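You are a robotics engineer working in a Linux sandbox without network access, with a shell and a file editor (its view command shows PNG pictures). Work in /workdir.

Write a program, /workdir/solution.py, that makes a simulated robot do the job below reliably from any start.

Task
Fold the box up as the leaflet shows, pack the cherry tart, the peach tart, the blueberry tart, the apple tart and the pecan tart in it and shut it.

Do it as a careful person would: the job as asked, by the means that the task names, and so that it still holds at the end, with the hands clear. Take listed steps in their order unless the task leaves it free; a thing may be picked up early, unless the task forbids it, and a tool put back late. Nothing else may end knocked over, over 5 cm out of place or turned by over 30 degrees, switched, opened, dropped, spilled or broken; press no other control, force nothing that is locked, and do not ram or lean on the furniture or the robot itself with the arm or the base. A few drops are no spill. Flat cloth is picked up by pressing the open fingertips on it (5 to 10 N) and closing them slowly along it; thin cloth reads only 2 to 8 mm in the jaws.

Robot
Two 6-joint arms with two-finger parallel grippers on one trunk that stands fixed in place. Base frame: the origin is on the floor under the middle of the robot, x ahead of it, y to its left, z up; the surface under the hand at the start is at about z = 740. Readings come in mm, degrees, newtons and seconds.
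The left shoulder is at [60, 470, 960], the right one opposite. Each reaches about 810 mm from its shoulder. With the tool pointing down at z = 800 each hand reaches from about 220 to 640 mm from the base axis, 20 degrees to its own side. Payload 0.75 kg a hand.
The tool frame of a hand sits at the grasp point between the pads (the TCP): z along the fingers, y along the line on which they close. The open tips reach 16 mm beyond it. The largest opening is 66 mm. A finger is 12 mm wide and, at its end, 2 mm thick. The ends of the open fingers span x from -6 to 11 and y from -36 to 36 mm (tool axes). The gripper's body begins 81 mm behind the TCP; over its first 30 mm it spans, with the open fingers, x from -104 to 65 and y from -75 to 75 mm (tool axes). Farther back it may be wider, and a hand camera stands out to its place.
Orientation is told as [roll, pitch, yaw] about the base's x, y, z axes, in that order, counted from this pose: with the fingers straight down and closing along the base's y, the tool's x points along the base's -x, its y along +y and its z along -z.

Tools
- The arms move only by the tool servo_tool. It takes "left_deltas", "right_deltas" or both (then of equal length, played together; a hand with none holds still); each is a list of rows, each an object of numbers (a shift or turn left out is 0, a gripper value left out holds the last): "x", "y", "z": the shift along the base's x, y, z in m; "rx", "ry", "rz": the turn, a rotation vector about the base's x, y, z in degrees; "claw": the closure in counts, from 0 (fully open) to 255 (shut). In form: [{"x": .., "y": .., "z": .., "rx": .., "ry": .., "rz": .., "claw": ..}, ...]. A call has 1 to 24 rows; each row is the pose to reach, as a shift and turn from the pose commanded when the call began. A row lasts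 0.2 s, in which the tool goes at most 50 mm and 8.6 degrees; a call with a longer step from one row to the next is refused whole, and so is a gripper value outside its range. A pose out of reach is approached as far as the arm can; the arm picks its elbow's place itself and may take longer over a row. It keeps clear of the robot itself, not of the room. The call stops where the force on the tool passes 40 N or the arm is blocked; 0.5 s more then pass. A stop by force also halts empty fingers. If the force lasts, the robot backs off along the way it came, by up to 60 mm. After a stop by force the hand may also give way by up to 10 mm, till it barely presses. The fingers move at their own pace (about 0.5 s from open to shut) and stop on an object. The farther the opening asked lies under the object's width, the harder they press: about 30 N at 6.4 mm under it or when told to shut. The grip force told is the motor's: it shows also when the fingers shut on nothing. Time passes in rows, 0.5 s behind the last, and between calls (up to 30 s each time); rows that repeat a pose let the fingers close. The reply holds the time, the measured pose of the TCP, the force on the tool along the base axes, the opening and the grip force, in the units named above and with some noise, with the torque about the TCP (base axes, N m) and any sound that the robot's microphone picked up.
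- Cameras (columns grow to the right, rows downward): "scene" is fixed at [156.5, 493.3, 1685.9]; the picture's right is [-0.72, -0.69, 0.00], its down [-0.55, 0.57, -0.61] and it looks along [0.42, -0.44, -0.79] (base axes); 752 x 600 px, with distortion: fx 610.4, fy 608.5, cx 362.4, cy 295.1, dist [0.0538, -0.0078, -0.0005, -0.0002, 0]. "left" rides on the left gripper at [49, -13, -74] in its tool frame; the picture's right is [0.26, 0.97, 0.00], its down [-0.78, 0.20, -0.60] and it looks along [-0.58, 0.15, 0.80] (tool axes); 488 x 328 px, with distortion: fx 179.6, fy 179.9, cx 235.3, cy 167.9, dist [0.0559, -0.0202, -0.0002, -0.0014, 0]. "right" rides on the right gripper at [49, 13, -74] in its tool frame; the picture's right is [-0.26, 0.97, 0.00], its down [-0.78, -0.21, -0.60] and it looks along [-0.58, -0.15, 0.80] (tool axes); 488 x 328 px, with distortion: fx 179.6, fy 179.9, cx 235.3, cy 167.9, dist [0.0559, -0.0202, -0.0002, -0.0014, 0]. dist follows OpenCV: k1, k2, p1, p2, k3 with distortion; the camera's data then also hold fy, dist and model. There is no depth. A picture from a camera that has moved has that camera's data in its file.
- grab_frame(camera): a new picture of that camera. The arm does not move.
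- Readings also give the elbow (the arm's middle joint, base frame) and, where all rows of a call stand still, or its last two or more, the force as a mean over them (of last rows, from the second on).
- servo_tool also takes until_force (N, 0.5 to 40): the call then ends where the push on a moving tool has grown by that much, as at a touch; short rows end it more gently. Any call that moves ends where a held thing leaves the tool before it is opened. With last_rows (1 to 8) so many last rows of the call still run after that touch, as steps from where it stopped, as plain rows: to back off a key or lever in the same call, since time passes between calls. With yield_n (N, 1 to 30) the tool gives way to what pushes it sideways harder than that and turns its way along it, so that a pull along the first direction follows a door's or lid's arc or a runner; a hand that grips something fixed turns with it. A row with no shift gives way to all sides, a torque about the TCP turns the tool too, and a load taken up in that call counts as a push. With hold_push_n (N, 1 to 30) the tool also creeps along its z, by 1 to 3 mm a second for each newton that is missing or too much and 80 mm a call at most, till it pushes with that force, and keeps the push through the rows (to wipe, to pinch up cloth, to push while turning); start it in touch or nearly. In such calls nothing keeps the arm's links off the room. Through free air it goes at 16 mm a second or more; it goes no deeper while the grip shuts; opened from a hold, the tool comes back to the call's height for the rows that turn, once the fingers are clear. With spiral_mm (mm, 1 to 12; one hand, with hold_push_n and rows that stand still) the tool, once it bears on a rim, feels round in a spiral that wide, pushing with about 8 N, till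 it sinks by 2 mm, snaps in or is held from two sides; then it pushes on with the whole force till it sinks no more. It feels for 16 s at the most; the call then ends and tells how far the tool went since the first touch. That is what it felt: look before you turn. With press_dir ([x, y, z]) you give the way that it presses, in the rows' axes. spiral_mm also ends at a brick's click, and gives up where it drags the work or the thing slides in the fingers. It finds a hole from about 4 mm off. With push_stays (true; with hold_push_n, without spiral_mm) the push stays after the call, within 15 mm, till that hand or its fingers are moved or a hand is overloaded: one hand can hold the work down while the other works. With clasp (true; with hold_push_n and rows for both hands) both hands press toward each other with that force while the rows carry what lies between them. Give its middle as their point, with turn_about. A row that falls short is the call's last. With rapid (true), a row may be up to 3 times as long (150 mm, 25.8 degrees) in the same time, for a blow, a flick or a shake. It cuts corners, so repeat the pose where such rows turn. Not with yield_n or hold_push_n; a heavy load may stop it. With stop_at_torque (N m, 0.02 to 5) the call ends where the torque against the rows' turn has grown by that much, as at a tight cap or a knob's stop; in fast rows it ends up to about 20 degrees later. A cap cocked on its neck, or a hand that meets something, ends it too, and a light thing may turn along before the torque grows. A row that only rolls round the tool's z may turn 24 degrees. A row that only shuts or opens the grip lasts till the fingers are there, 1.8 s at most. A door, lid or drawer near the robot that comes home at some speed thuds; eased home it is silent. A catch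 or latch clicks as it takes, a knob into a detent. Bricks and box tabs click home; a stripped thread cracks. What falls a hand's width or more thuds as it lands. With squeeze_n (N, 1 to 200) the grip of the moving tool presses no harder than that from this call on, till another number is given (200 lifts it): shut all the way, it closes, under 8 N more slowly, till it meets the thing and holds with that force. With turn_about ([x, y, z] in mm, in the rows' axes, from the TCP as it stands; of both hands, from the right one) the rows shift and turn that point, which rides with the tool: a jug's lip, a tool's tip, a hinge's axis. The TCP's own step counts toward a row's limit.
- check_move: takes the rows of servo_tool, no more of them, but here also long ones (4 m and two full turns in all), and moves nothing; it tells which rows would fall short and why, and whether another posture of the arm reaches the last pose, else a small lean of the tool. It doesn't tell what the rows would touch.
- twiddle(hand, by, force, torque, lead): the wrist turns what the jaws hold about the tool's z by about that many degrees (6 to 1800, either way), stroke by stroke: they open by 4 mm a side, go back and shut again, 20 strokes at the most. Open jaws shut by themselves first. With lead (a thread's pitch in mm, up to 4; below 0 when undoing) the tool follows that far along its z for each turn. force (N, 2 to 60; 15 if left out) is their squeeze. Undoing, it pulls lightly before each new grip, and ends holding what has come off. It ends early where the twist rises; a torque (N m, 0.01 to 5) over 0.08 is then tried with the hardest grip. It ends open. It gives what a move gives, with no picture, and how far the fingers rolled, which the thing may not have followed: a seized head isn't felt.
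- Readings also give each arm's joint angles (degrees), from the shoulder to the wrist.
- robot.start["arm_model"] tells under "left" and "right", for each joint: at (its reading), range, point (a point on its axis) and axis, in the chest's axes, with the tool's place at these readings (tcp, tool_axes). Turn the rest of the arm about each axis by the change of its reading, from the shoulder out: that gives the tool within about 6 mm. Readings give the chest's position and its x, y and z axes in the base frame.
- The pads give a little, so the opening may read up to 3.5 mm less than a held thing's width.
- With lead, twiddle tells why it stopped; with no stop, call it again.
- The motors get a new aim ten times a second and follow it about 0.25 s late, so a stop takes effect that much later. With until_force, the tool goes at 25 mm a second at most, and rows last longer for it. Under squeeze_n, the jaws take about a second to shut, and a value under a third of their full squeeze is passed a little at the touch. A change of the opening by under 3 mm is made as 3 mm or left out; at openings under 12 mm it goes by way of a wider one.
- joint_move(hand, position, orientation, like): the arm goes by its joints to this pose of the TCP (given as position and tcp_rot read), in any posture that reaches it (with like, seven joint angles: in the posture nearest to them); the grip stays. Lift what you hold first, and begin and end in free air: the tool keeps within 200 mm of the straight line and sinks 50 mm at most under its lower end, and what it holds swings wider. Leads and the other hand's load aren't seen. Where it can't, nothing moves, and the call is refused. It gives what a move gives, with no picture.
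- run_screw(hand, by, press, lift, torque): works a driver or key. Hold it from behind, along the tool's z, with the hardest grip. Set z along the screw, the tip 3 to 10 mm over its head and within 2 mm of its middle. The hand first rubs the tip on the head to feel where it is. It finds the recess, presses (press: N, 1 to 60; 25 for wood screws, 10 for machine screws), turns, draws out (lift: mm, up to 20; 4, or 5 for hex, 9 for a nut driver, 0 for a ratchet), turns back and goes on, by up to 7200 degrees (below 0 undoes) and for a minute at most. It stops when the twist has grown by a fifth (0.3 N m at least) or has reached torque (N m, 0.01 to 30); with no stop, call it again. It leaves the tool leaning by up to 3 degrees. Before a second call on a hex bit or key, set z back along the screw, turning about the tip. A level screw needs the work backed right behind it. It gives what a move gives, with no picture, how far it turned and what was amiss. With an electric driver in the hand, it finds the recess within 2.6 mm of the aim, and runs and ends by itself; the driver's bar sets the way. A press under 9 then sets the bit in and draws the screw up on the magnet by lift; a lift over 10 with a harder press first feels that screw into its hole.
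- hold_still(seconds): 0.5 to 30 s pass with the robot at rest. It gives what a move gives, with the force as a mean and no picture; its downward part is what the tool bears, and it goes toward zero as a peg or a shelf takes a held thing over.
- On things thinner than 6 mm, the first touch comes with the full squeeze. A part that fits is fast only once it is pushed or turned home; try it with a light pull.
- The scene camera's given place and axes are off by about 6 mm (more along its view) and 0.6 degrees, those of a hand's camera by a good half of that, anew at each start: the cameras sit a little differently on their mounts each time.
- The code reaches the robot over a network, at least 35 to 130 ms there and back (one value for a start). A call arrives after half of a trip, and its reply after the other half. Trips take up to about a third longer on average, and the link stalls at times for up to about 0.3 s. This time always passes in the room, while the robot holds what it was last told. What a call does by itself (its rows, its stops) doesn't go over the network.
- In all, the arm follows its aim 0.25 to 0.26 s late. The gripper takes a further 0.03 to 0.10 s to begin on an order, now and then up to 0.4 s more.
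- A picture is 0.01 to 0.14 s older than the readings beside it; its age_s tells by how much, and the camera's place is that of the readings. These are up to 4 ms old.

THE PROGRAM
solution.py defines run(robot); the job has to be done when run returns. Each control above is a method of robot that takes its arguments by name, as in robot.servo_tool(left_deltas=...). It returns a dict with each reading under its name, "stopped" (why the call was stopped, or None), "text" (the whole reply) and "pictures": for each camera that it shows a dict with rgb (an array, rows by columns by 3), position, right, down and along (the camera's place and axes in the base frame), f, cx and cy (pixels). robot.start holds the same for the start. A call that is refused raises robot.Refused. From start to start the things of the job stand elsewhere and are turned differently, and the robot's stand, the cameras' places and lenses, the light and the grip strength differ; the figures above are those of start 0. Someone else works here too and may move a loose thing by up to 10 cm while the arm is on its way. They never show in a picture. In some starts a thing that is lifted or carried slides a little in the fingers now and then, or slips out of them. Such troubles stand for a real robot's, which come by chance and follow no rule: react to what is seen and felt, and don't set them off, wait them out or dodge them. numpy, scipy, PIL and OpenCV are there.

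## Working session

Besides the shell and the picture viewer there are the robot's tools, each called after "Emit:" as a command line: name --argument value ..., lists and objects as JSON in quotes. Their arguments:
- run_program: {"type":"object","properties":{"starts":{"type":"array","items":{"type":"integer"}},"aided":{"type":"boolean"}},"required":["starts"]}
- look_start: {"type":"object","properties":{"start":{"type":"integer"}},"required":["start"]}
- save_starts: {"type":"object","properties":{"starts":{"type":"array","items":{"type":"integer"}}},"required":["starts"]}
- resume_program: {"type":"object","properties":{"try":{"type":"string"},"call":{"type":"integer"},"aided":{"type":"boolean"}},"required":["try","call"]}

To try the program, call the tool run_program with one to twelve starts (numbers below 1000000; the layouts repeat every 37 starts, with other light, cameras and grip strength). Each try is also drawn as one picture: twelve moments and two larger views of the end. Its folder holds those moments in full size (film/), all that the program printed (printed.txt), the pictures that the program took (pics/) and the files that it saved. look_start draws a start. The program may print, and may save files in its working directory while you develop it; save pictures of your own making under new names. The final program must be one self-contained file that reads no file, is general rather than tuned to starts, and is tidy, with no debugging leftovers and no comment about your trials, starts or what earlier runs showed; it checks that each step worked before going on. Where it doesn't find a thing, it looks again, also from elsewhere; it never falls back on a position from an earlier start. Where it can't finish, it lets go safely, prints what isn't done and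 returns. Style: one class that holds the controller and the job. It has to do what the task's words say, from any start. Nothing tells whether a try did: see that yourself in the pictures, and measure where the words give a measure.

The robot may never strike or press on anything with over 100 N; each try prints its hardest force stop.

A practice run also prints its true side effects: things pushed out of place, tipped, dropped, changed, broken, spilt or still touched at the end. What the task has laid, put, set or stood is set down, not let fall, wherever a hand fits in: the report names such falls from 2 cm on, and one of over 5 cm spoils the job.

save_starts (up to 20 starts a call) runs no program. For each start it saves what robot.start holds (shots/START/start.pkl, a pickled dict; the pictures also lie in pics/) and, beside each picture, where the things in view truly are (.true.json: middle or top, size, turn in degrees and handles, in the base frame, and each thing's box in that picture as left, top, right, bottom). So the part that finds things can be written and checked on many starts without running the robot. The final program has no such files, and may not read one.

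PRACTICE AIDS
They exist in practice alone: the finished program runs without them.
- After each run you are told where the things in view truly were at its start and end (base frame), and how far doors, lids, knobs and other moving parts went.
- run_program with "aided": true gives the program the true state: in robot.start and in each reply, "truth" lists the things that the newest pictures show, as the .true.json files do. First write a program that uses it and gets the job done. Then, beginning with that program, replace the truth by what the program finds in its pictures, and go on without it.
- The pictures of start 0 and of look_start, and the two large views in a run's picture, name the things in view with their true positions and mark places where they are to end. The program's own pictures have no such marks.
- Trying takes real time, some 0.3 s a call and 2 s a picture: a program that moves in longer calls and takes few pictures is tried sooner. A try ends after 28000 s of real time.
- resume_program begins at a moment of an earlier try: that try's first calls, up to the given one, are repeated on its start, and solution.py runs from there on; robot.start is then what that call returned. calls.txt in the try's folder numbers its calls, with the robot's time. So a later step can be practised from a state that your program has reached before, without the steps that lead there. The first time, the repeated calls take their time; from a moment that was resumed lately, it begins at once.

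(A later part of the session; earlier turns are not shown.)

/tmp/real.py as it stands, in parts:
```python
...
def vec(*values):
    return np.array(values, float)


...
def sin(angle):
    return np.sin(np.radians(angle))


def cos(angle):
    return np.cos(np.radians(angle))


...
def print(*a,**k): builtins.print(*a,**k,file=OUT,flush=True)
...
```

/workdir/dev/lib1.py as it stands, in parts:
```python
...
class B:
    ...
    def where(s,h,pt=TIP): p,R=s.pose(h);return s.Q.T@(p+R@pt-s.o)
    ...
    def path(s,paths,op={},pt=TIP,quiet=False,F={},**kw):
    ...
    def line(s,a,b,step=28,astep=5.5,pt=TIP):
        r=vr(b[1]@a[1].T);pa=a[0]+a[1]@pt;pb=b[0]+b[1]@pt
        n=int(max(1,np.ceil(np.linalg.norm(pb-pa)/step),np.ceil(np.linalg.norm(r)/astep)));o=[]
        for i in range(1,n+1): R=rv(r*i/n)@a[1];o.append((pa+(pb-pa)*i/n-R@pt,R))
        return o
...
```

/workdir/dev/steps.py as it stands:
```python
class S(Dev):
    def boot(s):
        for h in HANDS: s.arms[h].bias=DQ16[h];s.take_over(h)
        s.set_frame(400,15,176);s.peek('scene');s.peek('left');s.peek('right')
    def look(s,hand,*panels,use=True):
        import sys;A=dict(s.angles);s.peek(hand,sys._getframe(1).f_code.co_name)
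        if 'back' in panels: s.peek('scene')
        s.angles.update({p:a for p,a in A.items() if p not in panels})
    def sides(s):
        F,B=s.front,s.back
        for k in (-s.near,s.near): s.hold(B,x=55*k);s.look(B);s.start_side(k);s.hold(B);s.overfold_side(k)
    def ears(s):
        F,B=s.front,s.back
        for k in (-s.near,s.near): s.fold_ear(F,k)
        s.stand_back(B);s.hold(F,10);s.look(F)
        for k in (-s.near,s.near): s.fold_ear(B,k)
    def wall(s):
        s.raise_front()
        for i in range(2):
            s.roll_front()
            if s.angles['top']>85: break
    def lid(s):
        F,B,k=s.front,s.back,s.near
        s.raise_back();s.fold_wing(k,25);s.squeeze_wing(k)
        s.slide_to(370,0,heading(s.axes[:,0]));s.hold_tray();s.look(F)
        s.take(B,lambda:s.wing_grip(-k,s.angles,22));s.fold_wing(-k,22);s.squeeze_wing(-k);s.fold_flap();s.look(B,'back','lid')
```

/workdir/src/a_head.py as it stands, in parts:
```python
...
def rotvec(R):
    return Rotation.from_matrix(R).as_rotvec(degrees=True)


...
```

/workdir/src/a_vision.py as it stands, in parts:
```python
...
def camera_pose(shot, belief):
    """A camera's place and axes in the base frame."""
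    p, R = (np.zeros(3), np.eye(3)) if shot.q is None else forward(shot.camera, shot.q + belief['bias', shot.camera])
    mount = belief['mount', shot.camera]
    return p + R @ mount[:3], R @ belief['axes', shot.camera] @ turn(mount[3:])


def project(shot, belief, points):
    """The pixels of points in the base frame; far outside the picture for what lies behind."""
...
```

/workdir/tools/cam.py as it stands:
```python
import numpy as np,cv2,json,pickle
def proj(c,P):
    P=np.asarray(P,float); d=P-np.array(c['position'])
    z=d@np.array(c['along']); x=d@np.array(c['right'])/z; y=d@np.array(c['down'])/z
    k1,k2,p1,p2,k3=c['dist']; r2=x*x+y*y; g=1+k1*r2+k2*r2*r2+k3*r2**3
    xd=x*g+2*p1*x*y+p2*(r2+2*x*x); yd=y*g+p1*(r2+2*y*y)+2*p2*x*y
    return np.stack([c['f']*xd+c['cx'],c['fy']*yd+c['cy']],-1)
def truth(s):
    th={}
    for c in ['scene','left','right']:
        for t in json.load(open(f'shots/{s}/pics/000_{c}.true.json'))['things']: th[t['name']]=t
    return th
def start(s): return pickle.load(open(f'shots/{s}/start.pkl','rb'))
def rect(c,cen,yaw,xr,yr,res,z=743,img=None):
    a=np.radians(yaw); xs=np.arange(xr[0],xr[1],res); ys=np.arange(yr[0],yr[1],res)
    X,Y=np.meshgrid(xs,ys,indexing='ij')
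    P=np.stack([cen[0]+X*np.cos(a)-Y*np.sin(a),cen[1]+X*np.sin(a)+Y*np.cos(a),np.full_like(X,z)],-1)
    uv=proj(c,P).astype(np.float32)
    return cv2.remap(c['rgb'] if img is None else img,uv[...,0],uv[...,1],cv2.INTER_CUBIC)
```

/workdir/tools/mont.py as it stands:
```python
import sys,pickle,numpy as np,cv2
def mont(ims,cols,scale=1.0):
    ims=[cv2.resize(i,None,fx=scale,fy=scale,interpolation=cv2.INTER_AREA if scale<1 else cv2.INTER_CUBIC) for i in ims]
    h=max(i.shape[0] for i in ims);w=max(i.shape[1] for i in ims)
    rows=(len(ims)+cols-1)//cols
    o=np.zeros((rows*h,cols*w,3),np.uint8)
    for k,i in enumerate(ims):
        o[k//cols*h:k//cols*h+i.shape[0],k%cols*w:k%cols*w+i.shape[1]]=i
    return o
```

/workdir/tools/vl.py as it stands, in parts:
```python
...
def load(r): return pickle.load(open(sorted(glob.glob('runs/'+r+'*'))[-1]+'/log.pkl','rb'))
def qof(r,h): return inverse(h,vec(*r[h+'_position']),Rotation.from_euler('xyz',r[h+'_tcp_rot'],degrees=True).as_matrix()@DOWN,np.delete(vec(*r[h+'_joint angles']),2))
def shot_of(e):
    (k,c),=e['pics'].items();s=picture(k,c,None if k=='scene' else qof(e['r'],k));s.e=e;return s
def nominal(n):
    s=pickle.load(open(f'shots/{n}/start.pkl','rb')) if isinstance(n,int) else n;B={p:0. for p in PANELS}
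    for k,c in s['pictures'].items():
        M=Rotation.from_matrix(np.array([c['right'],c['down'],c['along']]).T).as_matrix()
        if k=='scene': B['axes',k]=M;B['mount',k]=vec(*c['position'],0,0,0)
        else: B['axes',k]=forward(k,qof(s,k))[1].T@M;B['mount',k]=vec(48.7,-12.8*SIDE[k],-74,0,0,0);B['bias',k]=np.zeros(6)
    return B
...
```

```bash
cd /workdir; cat > src/a_wtarts.py <<'E'


# ---- Seeing the tarts: a disc of filling in a ring of crust ----

FILLINGS = {'cherry': (112, 38, 38), 'peach': (195, 122, 42), 'blueberry': (50, 42, 56),
            'apple': (178, 152, 72), 'pecan': (85, 58, 43)}
CRUST, GROUND = (160, 120, 68), (140, 115, 80)
DISC, FACE = 20.5, 8.0  # the filling's radius, and its height over the tart's middle


def tint(rgb):
    red, green, blue = np.moveaxis(np.log(np.maximum(rgb, 0) + 8), -1, 0)
    return np.float32([3 * (green - red), 1.5 * (blue - green), 0.6 * green])


def tint_at(shot, belief, points):
    return tint(cv2.remap(shot.rgb, project(shot, belief, points).astype(np.float32), None, cv2.INTER_LINEAR))


def measure_tart(shot, belief, name, middle):
    """Fit a circle to a filling near a place.

    Tells the share of the circle that shows, the tart's middle at the height given, and its middle
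    as its apparent size has it."""
    contrast = tint(vec(*CRUST)) - tint(vec(*FILLINGS[name]))
    spokes = np.array([(cos(a), sin(a), 0) for a in range(0, 360, 9)])
    design, circle = spokes + Z, vec(0, 0, DISC)
    for reach in (9, 5, 3):
        radii = np.r_[np.arange(10), circle[2] + np.arange(-reach - 1.5, reach + 1.6, 0.5)]
        points = middle + vec(*circle[:2], FACE) + spokes[:, None] * radii[:, None]
        crust = np.tensordot(contrast / (contrast @ contrast), tint_at(shot, belief, points), 1)
        crust = cv2.GaussianBlur(np.clip(crust[:, 10:] - np.median(crust[:, :10]), 0, 0.9), (5, 1), 0)
        rise = crust[:, 6:] - crust[:, :-6]
        lengths, plain = radii[13:-3][rise.argmax(1)] + spokes @ circle, rise.max(1) > 0.25
        for _ in range(5):
            trust = design.T * plain / (1 + ((lengths - design @ circle) / (reach / 3)) ** 2)
            circle += np.linalg.solve(trust @ design + np.eye(3) / 10, trust @ (lengths - design @ circle))
    eye, face = camera_pose(shot, belief)[0], middle + vec(*circle[:2], FACE)
    share = np.mean(plain & (np.abs(lengths - design @ circle) < 1.6)) * (abs(circle[2] - DISC) < 4.5)
    return share, face - FACE * Z, eye + (face - eye) * DISC / circle[2] - FACE * Z


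def find_tarts(shots, belief, middle, reach, least=0.7):
    """The tarts that some pictures show near a place, each with its middle."""
    steps = np.arange(-reach - 30, reach + 30, 2.5)
    grid = middle + np.stack(np.meshgrid(steps, steps, 0.0, indexing='ij'), -1)[:, :, 0]
    r = np.hypot(*np.mgrid[-11:12, -11:12]) * 2.5
    weight = np.float32((r < 29) * np.where(r < 16, 0.4, 1))
    weight /= weight.sum()

    def mean(image, factor=1.0):
        return cv2.filter2D(image, -1, weight * factor)

    sightings = []
    for shot in shots:
        layers = tint_at(shot, belief, grid + FACE * Z)
        variance = np.maximum(sum(mean(layer ** 2) - mean(layer) ** 2 for layer in layers), 0)
        for name, filling in FILLINGS.items():
            model = tint(np.dstack([np.interp(r, DISC + vec(-1, 2, 4, 6), channel)
                                    for channel in zip(filling, CRUST, CRUST, GROUND)]))
            model -= np.sum(model * weight, axis=(1, 2), keepdims=True)
            expected = np.sum(model ** 2 * weight)
            likeness = sum(map(mean, layers, model)) / np.sqrt(expected * (variance + expected / 10))
            peaks = (likeness > 0.35) & (likeness == cv2.dilate(likeness, np.ones((15, 15))))
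            for score, place in zip(likeness[peaks], grid[peaks]):
                share, place, _ = measure_tart(shot, belief, name, place)
                if share > least:
                    sightings.append((score + share, name, place))
    found = {}
    for _, name, place in sorted(sightings, key=lambda sighting: -sighting[0]):
        if name not in found and all(np.linalg.norm(place - other) > 40 for other in found.values()):
            found[name] = place
    return found
E
cat > /tmp/t.py <<'E'
exec(open('tools/vl.py').read())
src=open('src/a_wtarts.py').read().replace("    found = {}\n","    return sightings\n").replace('def find_tarts','def sightings').replace('(score + share, name, place)','(score,share,name,place)');exec(src)
def rep(s,B,T,tag):
    S=sightings([s],B,vec(450,0,758),690,0.3);o=''
    for k in T:
        v=sorted([(a+b,a,b,n,p) for a,b,n,p in S if np.linalg.norm((p-T[k])[:2])<25],key=lambda x:-x[0])
        if v: o+=f' {k[:4]}{v[0][1]*100:.0f}/{v[0][2]*100:.0f}'+('' if v[0][3]==k else '<'+v[0][3][:4])
    F=sorted([(b,a,n,p) for a,b,n,p in S if min(np.linalg.norm((p-t)[:2]) for t in T.values())>=25 and 180<p[0]<800],key=lambda x:-x[0])
    print(tag,o,'| false',*[f'{n[:4]}{a*100:.0f}/{b*100:.0f}' for b,a,n,p in F[:2]])
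for n in (16,4,8):
    L=[e for e in load(f'059_start{n}') if e['pics']];B=pickle.load(open(f'v/cal{n}.pkl','rb'));T={t['name'][:-5]:vec(*t['centre']) for e in L for t in e['truth'] if t['name'].endswith('tart')}
    for i in range(7): rep(shot_of(L[i]),B,T,f'{n} {i} {list(L[i]["pics"])[0][0]}')
L=load('058');C=pickle.load(open('v/cal16.pkl','rb'));T={}
for n,e in enumerate(L):
    if not e['pics'] or n<22: continue
    T={t['name'][:-5]:vec(*t['centre']) for t in e['truth'] if t['name'].endswith('tart')};s=shot_of(e);o=''
    for k,c in T.items():
        if np.linalg.norm(c-camera_pose(s,C)[0])<330:
            sc,p,q=measure_tart(s,C,k,c)
            if sc>.4: o+=f' {k[:4]}{sc*100:.0f}{(q-c).round().astype(int)}'
    print(n+1,o,end=' || ')
E
time python3 /tmp/t.py
```

```text
16 0 l  appl63/65 peca67/100 | false cher36/35 cher36/35
16 1 r  cher80/88 peac77/85 blue71/100 | false cher39/35 cher38/35
16 2 s  cher81/75 peac80/88 blue63/100<peca appl57/98 peca61/100 | false cher41/50 cher45/45
16 3 l  appl73/100 peca74/100 | false
16 4 r  cher86/95 peac81/98 blue81/100 | false
16 5 l  peca62/72 | false cher36/35 cher36/35
16 6 r  | false cher44/40 cher38/35
4 0 l  appl73/98 peca73/100 | false peca35/40 peca36/32
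4 1 r  cher82/98 peac76/100 | false cher40/52 cher37/35
4 2 s  cher83/100 peac73/98 blue79/100 appl45/85 peca58/100 | false peac41/52
4 3 l  | false peac36/38 peca41/32
4 4 r  blue79/100 | false cher40/50 cher38/35
4 5 l  appl50/75 peca60/85 | false peac36/32 peac43/32
4 6 r  cher87/100 peac84/92 blue75/100 | false
8 0 l  appl56/62 peca67/100 | false
8 1 r  peac61/65 blue82/100 | false cher38/35
8 2 s  cher67/95<peca peac80/92 blue72/78 appl60/100 peca65/100 | false peac41/60
8 3 l  appl60/80 peca76/100 | false
8 4 r  cher74/100<peca peac47/78 | false cher41/52
8 5 l  peca59/92 | false
8 6 r  cher79/100 peac84/100 blue81/100 | false
23  cher100[3 1 2] || 25  cher100[4 1 1] || 27  cher100[4 0 0] || 30  cher98[ 8 -1 -4] || 34  || 36  || 39  cher98[1 0 4] || 43  peac98[0 3 8] || 45  peac98[2 1 2] || 47  peac88[3 1 1] || 50  peac78[ 5  1 -2] || 54  peac62[  0 -10  12] || 56  peac72[ 1 -2  7] || 59  peac95[ 0 -2 11] || 63  blue100[ 5  1 -2] || 65  blue100[4 1 0] || 67  blue100[4 1 0] || 70  blue98[ 6  0 -3] || 74  peac92[-3 -1  8] blue100[ 1  3 -1] || 76  cher60[ 3 11 -5] peac52[-4 -5  8] blue98[ 2  3 -2] || 79  cher100[ 0 -2  3] peac90[-2 -1  7] blue100[2 1 1] || 84  appl100[0 1 0] peca100[-1  0  2] || 86  appl100[1 1 0] peca100[-1  1  2] || 88  appl100[0 1 1] peca55[ 1  5 -1] || 91  appl98[ 5  1 -3] peca100[-1  1  2] || 95  cher75[-1 -1 -1] appl100[ 0 -3 -3] || 97  peac82[0 5 4] appl100[ 1 -2 -3] || 100  cher80[-1  0  0] peac88[ 1 -6 -4] appl100[ 0 -1 -2] || 104  peca100[ 0  1 -1] || 106  peca100[-1  1  1] || 108  peca100[0 0 1] || 111  peca100[ 3  1 -2] || 115  appl98[1 1 0] peca98[ 0 -3 -3] || 117  cher57[  7 -25 -14] blue65[  2 -14  -6] appl70[ 3  0 -1] peca88[ 1 -1 -2] || 120  cher100[ 0  0 -1] peac45[ 15 -36 -28] blue100[  1 -12 -11] appl100[1 0 0] peca100[0 1 0] || 125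  cher100[0 1 2] appl100[0 1 2] peca100[0 0 0] || 126  || 127  || 128  cher100[0 1 2] appl100[0 1 2] peca100[1 1 1] || 
real	0m10.855s
user	0m10.484s
sys	0m0.401s
```

```bash
cd /workdir
cat > /tmp/t.py <<'E'
import sys;sys.path.insert(0,'tools')
from cam import *;from mont import mont
ims=[]
for s in range(37):
    c=start(s)['pictures']['scene'];im=rect(c,(0,0),0,(480,800),(-350,400),3.4,740)[::-1,::-1,::-1].copy()
    for x in (550,600,650,700): 
        for j in range(0,220,12): cv2.line(im,(j,int((800-x)/3.4)),(j+1,int((800-x)/3.4)),(0,0,255) if x==600 else (255,0,0))
    cv2.line(im,(int(400/3.4),0),(int(400/3.4),8),(0,0,255))
    cv2.putText(im,str(s),(4,90),0,.45,(0,255,255),1);ims.append(im)
cv2.imwrite('v/a.png',mont(ims,7,1))
E
python3 /tmp/t.py; cat > /tmp/t2.py <<'E'
exec(open('tools/vl.py').read())
C=nominal(16);D=[]
for e in load('049')+load('058'):
    for k,c in e['pics'].items():
        if k!='scene':
            p,R=camera_pose(SimpleNamespace(camera=k,q=qof(e['r'],k)),C);M=Rotation.from_matrix(np.array([c['right'],c['down'],c['along']]).T).as_matrix()
            D.append((k=='left',*(c['position']-p),np.linalg.norm(rotvec(M@R.T))))
D=np.array(D)
for k in (0,1): d=D[D[:,0]==k,1:];print(d.mean(0),d.std(0),abs(d-d.mean(0)).max(0))
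E
python3 /tmp/t2.py
```

```text
[ 0.03  0.44 -0.65  0.09] [0.32 0.19 0.36 0.07] [0.97 0.52 0.79 0.3 ]
[ 1.72 -0.08  0.54  0.11] [0.26 0.25 0.3  0.08] [0.81 1.27 0.79 0.25]
```

View /workdir/v/a.png

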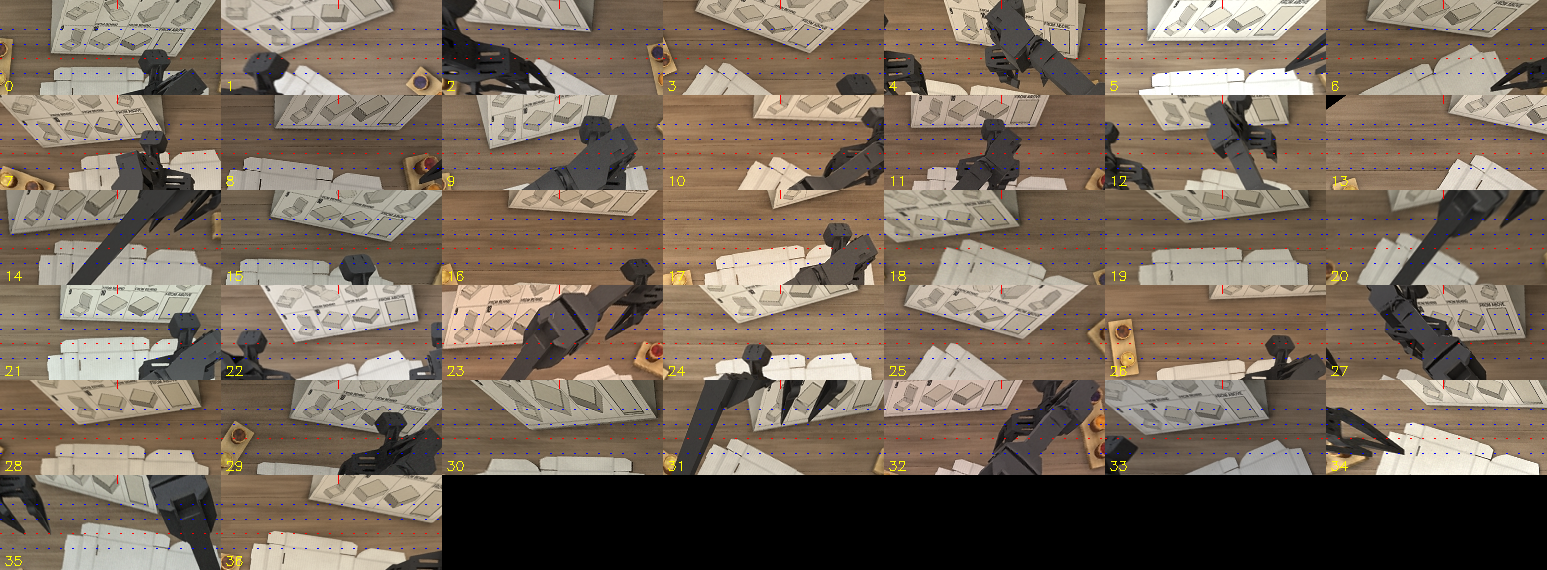

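```bash
cd /workdir; ls src dev tools; wc -l src/*.py dev/steps.py; cat src/a_head.py src/a_zclass.py
```

```text
dev:
e1.py
e2.py
e3.py
e4.py
e5.py
e6.py
e7.py
e8.py
f1.py
f2.py
f3.py
f4.py
f5.py
f6.py
f_steps_old.py
kin.py
lib0.py
lib1.py
state.py
steps.py
steps_old.py
vis.py

src:
a_head.py
a_vision.py
a_wtarts.py
a_zclass.py
b_motion.py
f_steps.py
z_dev.py

tools:
cam.py
dr.sh
dry.py
er.py
idfit.py
idfit2.py
idfit3.py
lay.py
lg.py
mk.sh
mont.py
o.sh
pv.py
rs.py
top.py
tx.py
vl.py
  170 src/a_head.py
  244 src/a_vision.py
   73 src/a_wtarts.py
    6 src/a_zclass.py
  250 src/b_motion.py
  377 src/f_steps.py
   62 src/z_dev.py
   26 dev/steps.py
 1208 total
"""Fold a mailer box, pack five tarts in it and shut it, with two soft arms.

Lengths are in mm, angles in degrees and forces in N.  The box frame has its origin on the
table under the middle of the box's floor, y toward the lid and z up.
"""
import re
from itertools import product
from types import SimpleNamespace

import cv2
import numpy as np
from scipy.spatial.transform import Rotation


def vec(*values):
    return np.array(values, float)


def unit(v):
    return np.asarray(v, float) / np.linalg.norm(v)


def sin(angle):
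    return np.sin(np.radians(angle))


def cos(angle):
    return np.cos(np.radians(angle))


def heading(v):
    return np.degrees(np.arctan2(v[1], v[0]))


def wrap(angle):
    return (angle + 180) % 360 - 180


def turn(rotvec):
    return Rotation.from_rotvec(np.asarray(rotvec, float), degrees=True).as_matrix()


def rotvec(R):
    return Rotation.from_matrix(R).as_rotvec(degrees=True)


def about_y(a):
    return np.array([[cos(a), 0, sin(a)], [0, 1, 0], [-sin(a), 0, cos(a)]])


def about_z(a):
    return np.array([[cos(a), -sin(a), 0], [sin(a), cos(a), 0], [0, 0, 1]])


def facing(azimuth, tilt, roll):
    """Tool axes for fingers that point toward an azimuth, tilted from straight down.

    With roll 0 the jaws close level and the camera is underneath; with roll 90 or -90 the
    finger on that side of the tool's y is the lower one."""
    return about_z(azimuth) @ about_y(-tilt) @ DOWN @ about_z(-roll)


X, Y, Z = np.eye(3)
DOWN = np.diag([-1.0, 1.0, -1.0])
TABLE = 740.0

# The arms: waist, shoulder, elbow, forearm roll, wrist pitch, wrist roll.
HANDS = ('left', 'right')
SIDE = {'left': 1.0, 'right': -1.0}
JOINT_MIN = vec(-175, -104, 2, -175, -105, -175)
JOINT_MAX = vec(175, 70, 178, 175, 126, 175)
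STIFFNESS = vec(0.75, 4.6, 3.96, 1.36, 0.65, 0.18)  # N m per degree
UPPER_ARM, FOREARM, WRIST = vec(59.55, 0, 300), 300.0, 199.75
WIDE = 66.0
TIP = (3, 0, 16)  # a point of the fingers: tool x, finger (-1, 1, or 0 for between them), tool z
GRASP = (3, 0, 0)


def chain(hand, q):
    """The TCP's pose, and a point and the axis of each joint."""
    s = SIDE[hand]
    shoulder = vec(60, 470 * s, 960)
    waist = about_z(-s * q[0])
    upper = waist @ about_y(q[1])
    elbow = shoulder + upper @ UPPER_ARM
    fore = upper @ about_y(q[2])
    wrist = elbow + FOREARM * fore[:, 2]
    rolled = fore @ about_z(-s * q[3])
    R = rolled @ about_y(q[4]) @ about_z(-s * q[5])
    points = np.array([shoulder, shoulder, elbow, wrist, wrist, wrist])
    axes = np.array([-s * Z, waist[:, 1], waist[:, 1], -s * fore[:, 2], rolled[:, 1], -s * R[:, 2]])
    return wrist + WRIST * R[:, 2], R, points, axes


def forward(hand, q):
    return chain(hand, q)[:2]


def inverse(hand, p, R, near=None):
    """Joint angles for a TCP pose, with the wrist as near as may be to a given posture."""
    s = SIDE[hand]
    w = p - WRIST * R[:, 2] - vec(60, 470 * s, 960)
    upper, kink = np.linalg.norm(UPPER_ARM), heading(UPPER_ARM[::-2])
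    bend = np.degrees(np.arccos(np.clip((w @ w - upper ** 2 - FOREARM ** 2) / (2 * upper * FOREARM), -1, 1)))
    lean = heading((w[2], np.hypot(w[0], w[1]))) - heading((upper + FOREARM * cos(bend), FOREARM * sin(bend)))
    M = (about_z(heading(w)) @ about_y(lean + bend)).T @ R
    pitch = np.degrees(np.arccos(np.clip(M[2, 2], -1, 1)))
    postures = [vec(-s * heading(w), lean - kink, bend + kink, -s * heading(k * M[:2, 2]), k * pitch,
                    -s * heading((-k * M[2, 0], k * M[2, 1]))) for k in (1, -1)]
    if near is None:
        return postures[0]
    return min((near + wrap(q - near) for q in postures), key=lambda q: np.abs(q - near).sum())


def slack(hand, q):
    """How far each joint sags under gravity, and how far its friction holds it back."""
    p, R, points, axes = chain(hand, q)

    def lever(joint, point):
        return np.cross(point - points[joint], -Z) @ axes[joint] / 1000

    bracket = points[3] - 100 * R[:, 0]
    load = 2.41 * lever(1, points[2]) + 1.18 * lever(1, points[3]) + 0.53 * lever(1, p)
    sag = vec(0, 0.15 + load, 0.3, 2.9 * lever(3, p) + 1.8 * lever(3, bracket),
              1.15 * lever(4, p) + 0.78 * lever(4, bracket), 0)
    return sag, vec(0.18, 0.58 + 0.5 * abs(load), 0.45, 0.2, 0.25, 0.25)


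# The blank: each panel's parent, the outward normal and the place of its crease, and its outline.
CARD = 3.0


def mirrored(half):
    return half + [(-x, y) for x, y in half[::-1]]


PANELS = {
    'floor': (None, None, 0, mirrored([(91.5, -96.5), (91.5, 96.5)])),
    'front': ('floor', -Y, 96.5, mirrored([(92.9, -145.5), (92.9, -96.5)])),
    'top': ('front', -Y, 144.3, mirrored([(89.2, -151.3), (89.2, -144.3)])),
    'inner': ('top', -Y, 151.3, mirrored([(86, -196.8), (89.2, -151.3)])),
    'back': ('floor', Y, 96.5, mirrored([(92, 96.5), (92, 146)])),
    'lid': ('back', Y, 145, mirrored([(88, 145), (88, 328)])),
    'flap': ('lid', Y, 328, mirrored([(82.6, 328), (70.8, 368.5)])),
}
for sign in (-1, 1):
    for kind, parent, normal, crease, outline in (
            ('side', 'floor', sign * X, 91.5, [(91.5, -94.2), (139.8, -94.2), (139.8, 94.2), (91.5, 94.2)]),
            ('front ear', ('side', sign), -Y, 93.5,
             [(95.3, -152.2), (128.4, -152.2), (138, -133.2), (138, -93.5), (95.3, -93.5)]),
            ('back ear', ('side', sign), Y, 93.5,
             [(95, 93.5), (138, 93.5), (138, 129.9), (128.2, 149.6), (95, 149.6)]),
            ('wing', 'lid', sign * X, 86.5, [(86.5, 152), (99, 157.5), (110, 168), (120, 181), (127.5, 196),
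                                             (127.5, 306.5), (86.5, 320.7)])):
        PANELS[kind, sign] = (parent, normal, crease, [(sign * x, y) for x, y in outline[::sign]])


def folded(panel, angles):
    """Rotation and shift that take a panel from its place in the flat blank to its folded place."""
    parent, normal, crease, _ = PANELS[panel]
    if parent is None:
        return np.eye(3), np.zeros(3)
    R, shift = folded(parent, angles)
    fold, pivot = turn(np.cross(normal, Z) * angles.get(panel, 0)), normal * crease + Z * CARD / 2
    return R @ fold, shift + R @ (pivot - fold @ pivot)


def on_panel(panel, angles, x, y, z=CARD / 2):
    R, shift = folded(panel, angles)
    return R @ vec(x, y, z) + shift


class Trouble(Exception):
    """A step did not go as it should."""
```

```bash
cd /workdir; cat src/b_motion.py
```

```text
class BoxJob:
    """The controller and the job."""

    def __init__(self, robot):
        self.robot = robot
        self.state = robot.start
        self.origin, self.axes = vec(0, 0, TABLE), np.eye(3)
        self.angles = {panel: 0.0 for panel in PANELS}
        self.arms = {hand: SimpleNamespace(bias=np.zeros(6), opening=WIDE) for hand in HANDS}
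        self.front, self.back, self.near = 'left', 'right', 1
        self.clicked = False
        for hand in HANDS:
            self.take_over(hand)

    # ---- Where the arms are ----

    def joints(self, hand):
        """The joint angles as read, refined by the finer reading of the tool's pose."""
        near = np.delete(vec(*self.state[hand + '_joint angles']), 2)
        R = Rotation.from_euler('xyz', self.state[hand + '_tcp_rot'], degrees=True).as_matrix() @ DOWN
        return inverse(hand, vec(*self.state[hand + '_position']), R, near)

    def pose(self, hand):
        """The TCP's true pose in the base frame."""
        return forward(hand, self.joints(hand) + self.arms[hand].bias)

    def tool_point(self, tip, opening):
        return vec(tip[0], tip[1] * opening / 2, tip[2])

    def place(self, hand, tip=TIP):
        """Where a point of the fingers is, in the box frame."""
        p, R = self.pose(hand)
        return self.to_box(p + R @ self.tool_point(tip, self.state[hand + '_opening']))

    def aimed(self, hand, tip=TIP):
        """Where a point of the fingers was last sent, in the box frame."""
        arm = self.arms[hand]
        return self.to_box(arm.goal[0] + arm.goal[1] @ self.tool_point(tip, arm.opening))

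    def to_box(self, point):
        return (point - self.origin) @ self.axes

    def to_base(self, point):
        return self.origin + np.asarray(point, float) @ self.axes.T

    def set_frame(self, x, y, yaw):
        self.origin, self.axes = vec(x, y, TABLE), about_z(yaw)

    # ---- Moving ----

    def take_over(self, hand):
        """Start afresh from where the arm stands, as the robot does after a stop."""
        arm = self.arms[hand]
        arm.q = self.joints(hand)
        arm.command = forward(hand, arm.q - slack(hand, arm.q)[0])
        arm.goal = self.pose(hand)
        arm.way, arm.trim, arm.force = np.zeros(6), np.zeros(6), np.zeros(3)
        arm.adrift = True

    def command(self, hand, row):
        """The pose to ask for so that the soft arm reaches a row's pose and pushes with its force."""
        arm = self.arms[hand]
        q = inverse(hand, row.p, row.R, arm.q + arm.bias) - arm.bias
        arm.way = arm.way + (np.sign(q - arm.q) - arm.way) * (1 - np.exp(-np.abs(q - arm.q) / 0.06))
        arm.q, arm.goal, arm.opening, arm.force = q, (row.p, row.R), row.opening, row.force
        sag, friction = slack(hand, q)
        p, R, points, axes = chain(hand, q)
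        torque = np.sum(np.cross(p + R @ row.tip - points, row.force) * axes, axis=1) / 1000
        asked = q - sag + friction * arm.way + arm.trim + torque / STIFFNESS
        if np.any(asked < JOINT_MIN) or np.any(asked > JOINT_MAX):
            raise Trouble(f'the {hand} hand cannot reach its place')
        return asked

    def rows(self, hand, points, R=None, tip=TIP, opening=None, force=None, step=35.0, least=1):
        """Rows that lead a point of the fingers through places in the box frame.

        R and opening are one value, reached at the first place, or one for each place.  The
        force grows to its new value over the whole way."""
        arm = self.arms[hand]
        points = np.atleast_2d(np.asarray(points, float))
        last = (self.aimed(hand, tip), self.axes.T @ arm.goal[1], arm.opening)
        turns = np.broadcast_to(last[1] if R is None else R, (len(points), 3, 3))
        openings = np.broadcast_to(last[2] if opening is None else opening, len(points))
        path = []
        for target in zip(points, turns, openings):
            shift, swing, gape = target[0] - last[0], rotvec(target[1] @ last[1].T), target[2] - last[2]
            count = int(np.ceil(max(np.linalg.norm(shift) / step, np.linalg.norm(swing) / min(7, step),
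                                    abs(gape) / (8 if tip[1] else 22), 1)))
            path += [(last[0] + shift * t, turn(swing * t) @ last[1], last[2] + gape * t)
                     for t in np.arange(1, count + 1) / count]
            last = target
        path += [last] * (least - len(path))
        change = 0 if force is None else self.axes @ vec(*force) - arm.force
        rows = []
        for i, (point, axes, gape) in enumerate(path):
            axes, local = self.axes @ axes, self.tool_point(tip, gape)
            rows.append(SimpleNamespace(p=self.to_base(point) - axes @ local, R=axes, opening=float(gape),
                                        tip=local, force=arm.force + change * (i + 1) / len(path)))
        return rows

    def play(self, rows, **options):
        """Play rows for one hand or both.  Tells whether they ran to their end."""
        count = max(map(len, rows.values()))
        rows = {hand: own + own[-1:] * (count - len(own)) for hand, own in rows.items()}
        pushes = {hand: arm.force for hand, arm in self.arms.items() if hand not in rows and np.any(arm.force)}
        reached = self.send(rows, options)
        stop = self.state['stopped'] or ''
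        for hand, force in pushes.items() if stop else ():
            self.send({hand: self.rows(hand, self.aimed(hand), force=force @ self.axes, least=3)}, {})
        if 'left the tool' in stop:
            # Card that slides out of a pinch ends a call, but does no harm.
            first = min(reached + 1, count - 1)
            return count == 1 or self.play({hand: own[first:] for hand, own in rows.items()}, **options)
        return reached == count

    def steps(self, rows):
        """The poses to ask for, in steps that the robot accepts, each with the number of its row."""
        kept = {hand: dict(vars(self.arms[hand])) for hand in rows}
        last = {hand: inverse(hand, *self.arms[hand].command, self.arms[hand].q) for hand in rows}
        steps = []
        try:
            for number, together in enumerate(zip(*rows.values())):
                asked = {hand: self.command(hand, row) for hand, row in zip(rows, together)}
                parts = 1
                for hand in rows:
                    (p0, R0), (p1, R1) = forward(hand, last[hand]), forward(hand, asked[hand])
                    parts = max(parts, np.linalg.norm(p1 - p0) / 47, np.linalg.norm(rotvec(R1 @ R0.T)) / 8.1,
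                                np.abs(asked[hand] - last[hand]).max() / 8.1)
                for t in np.arange(1, np.ceil(parts) + 1) / np.ceil(parts):
                    steps.append((number, {hand: (*forward(hand, last[hand] + t * (asked[hand] - last[hand])),
                                                  self.arms[hand].opening) for hand in rows}))
                last = asked
        except Trouble:
            for hand in rows:
                vars(self.arms[hand]).update(kept[hand])
            raise
        return steps

    def send(self, rows, options):
        """Send rows to the robot.  Tells how many of them it got through."""
        steps = self.steps(rows)
        size = int(np.ceil(len(steps) / np.ceil(len(steps) / 24)))
        for first in range(0, len(steps), size):
            numbers, poses = zip(*steps[first:first + size])
            self.note(self.robot.servo_tool(**{hand + '_deltas': [self.delta(hand, *pose[hand]) for pose in poses]
                                               for hand in rows}, **options))
            for hand in rows:
                self.arms[hand].command = poses[-1][hand][:2]
            stop = self.state['stopped']
            short = [hand for hand in rows if hand + ' hand out of reach' in self.state['text']]
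            for hand in HANDS if stop else short:
                self.take_over(hand)
            if stop or short:
                row = re.search(r'row (\d+)', stop or '')
                return numbers[min(int(row.group(1)), len(numbers)) - 1 if row else 0]
        return steps[-1][0] + 1

    def delta(self, hand, p, R, opening):
        p0, R0 = self.arms[hand].command
        values = (*(p - p0) / 1000, *rotvec(R @ R0.T), np.clip(255 * (1 - opening / WIDE), 0, 255))
        return dict(zip(('x', 'y', 'z', 'rx', 'ry', 'rz', 'claw'), map(float, values)))

    def note(self, reply):
        self.state = reply
        self.clicked |= 'click' in reply['text']

    def wait(self, seconds):
        self.note(self.robot.hold_still(seconds=seconds))

    def move(self, hand, *way, **how):
        if not self.attempt(hand, *way, **how):
            raise Trouble(f'the {hand} hand was stopped')

    def attempt(self, hand, points, R=None, tip=TIP, opening=None, force=None, step=35.0, least=1, **options):
        """Move where a stop does no harm."""
        return self.play({hand: self.rows(hand, points, R, tip, opening, force, step, least)}, **options)

    def settle(self, hand):
        """In free air, take what the arm is off by into its later commands."""
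        arm = self.arms[hand]
        arm.trim = np.clip(arm.trim + arm.q - self.joints(hand), -1.5, 1.5)

    def stay(self, hand):
        """Take the place where the hand has got to for its aim."""
        arm = self.arms[hand]
        arm.q, arm.goal = self.joints(hand), self.pose(hand)

    def push(self, hand):
        """The force with which the hand reads to push, in the box frame."""
        return -vec(*self.state[hand + '_force']) @ self.axes

    def swing(self, hand, point, R, tip=TIP, opening=None):
        """Go through free air to a pose in the box frame by the joints, which suits large turns."""
        arm = self.arms[hand]
        end = self.rows(hand, point, R, tip, opening, (0, 0, 0))[-1]
        start, goal = arm.q + arm.bias, inverse(hand, end.p, end.R)
        if arm.adrift:
            self.anchor(hand)
        arm.trim = np.zeros(6)
        count = int(np.ceil(max(np.max(np.abs(goal - start) / vec(4, 4, 4, 7, 7, 7)), 3)))
        rows = []
        for t in np.arange(1, count + 1) / count:
            p, axes = forward(hand, start + t * (goal - start))
            rows.append(SimpleNamespace(**{**vars(end), 'p': p, 'R': axes}))
        if not self.play({hand: rows}):
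            raise Trouble(f'the {hand} hand was stopped')

    def anchor(self, hand):
        """Make the commanded pose known exactly again."""
        arm = self.arms[hand]
        p, R = forward(hand, arm.q - slack(hand, arm.q)[0])
        self.state = self.robot.joint_move(
            hand=hand, position=p.tolist(), like=np.insert(arm.q, 2, 0).tolist(),
            orientation=Rotation.from_matrix(R @ DOWN).as_euler('xyz', degrees=True).tolist())
        arm.command, arm.way, arm.adrift = (p, R), np.zeros(6), False

    def travel(self, hand, point, R, tip=TIP, opening=None, height=90.0, step=35.0):
        """Rise, cross over at a safe height and come down to a place."""
        here = self.aimed(hand)
        if here[2] < height - 1:
            self.move(hand, vec(*here[:2], height), force=(0, 0, 0))
        self.swing(hand, vec(*point[:2], max(height, point[2])), R, tip, opening)
        if point[2] < height:
            self.move(hand, point, tip=tip, step=step)

    def press(self, hand, x, y, R, height=90.0, force=16.0):
        """Hold the card down with the shut fingers."""
        self.let_up(hand)
        self.travel(hand, (x, y, 14), R, opening=0, height=height)
        self.move(hand, (x, y, CARD + 1), step=4)
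        self.move(hand, (x, y, CARD + 1), force=(0, 0, -force), least=4)

    def let_up(self, hand):
        """Take the push off a hand and lift it clear of the card."""
        if np.any(self.arms[hand].force):
            here = self.place(hand)
            self.move(hand, here + Z, force=(0, 0, 0), least=3)
            self.move(hand, here + 14 * Z, step=7)

    def touch_down(self, hand, tip):
        """Lower a fingertip in small steps until it lags behind, and tell its height there."""
        start, lags, pushes = self.aimed(hand, tip), [], []
        for depth in np.arange(0, 8, 0.7):
            self.move(hand, start - depth * Z, tip=tip)
            lags.append(self.place(hand, tip)[2] - self.aimed(hand, tip)[2])
            pushes.append(-self.push(hand)[2])
            if lags[-1] > min(lags) + 1.7 or (pushes[-1] > min(pushes) + 4.5 and lags[-1] > min(lags) + 0.6):
                break
        self.stay(hand)
        return self.place(hand, tip)[2]
```

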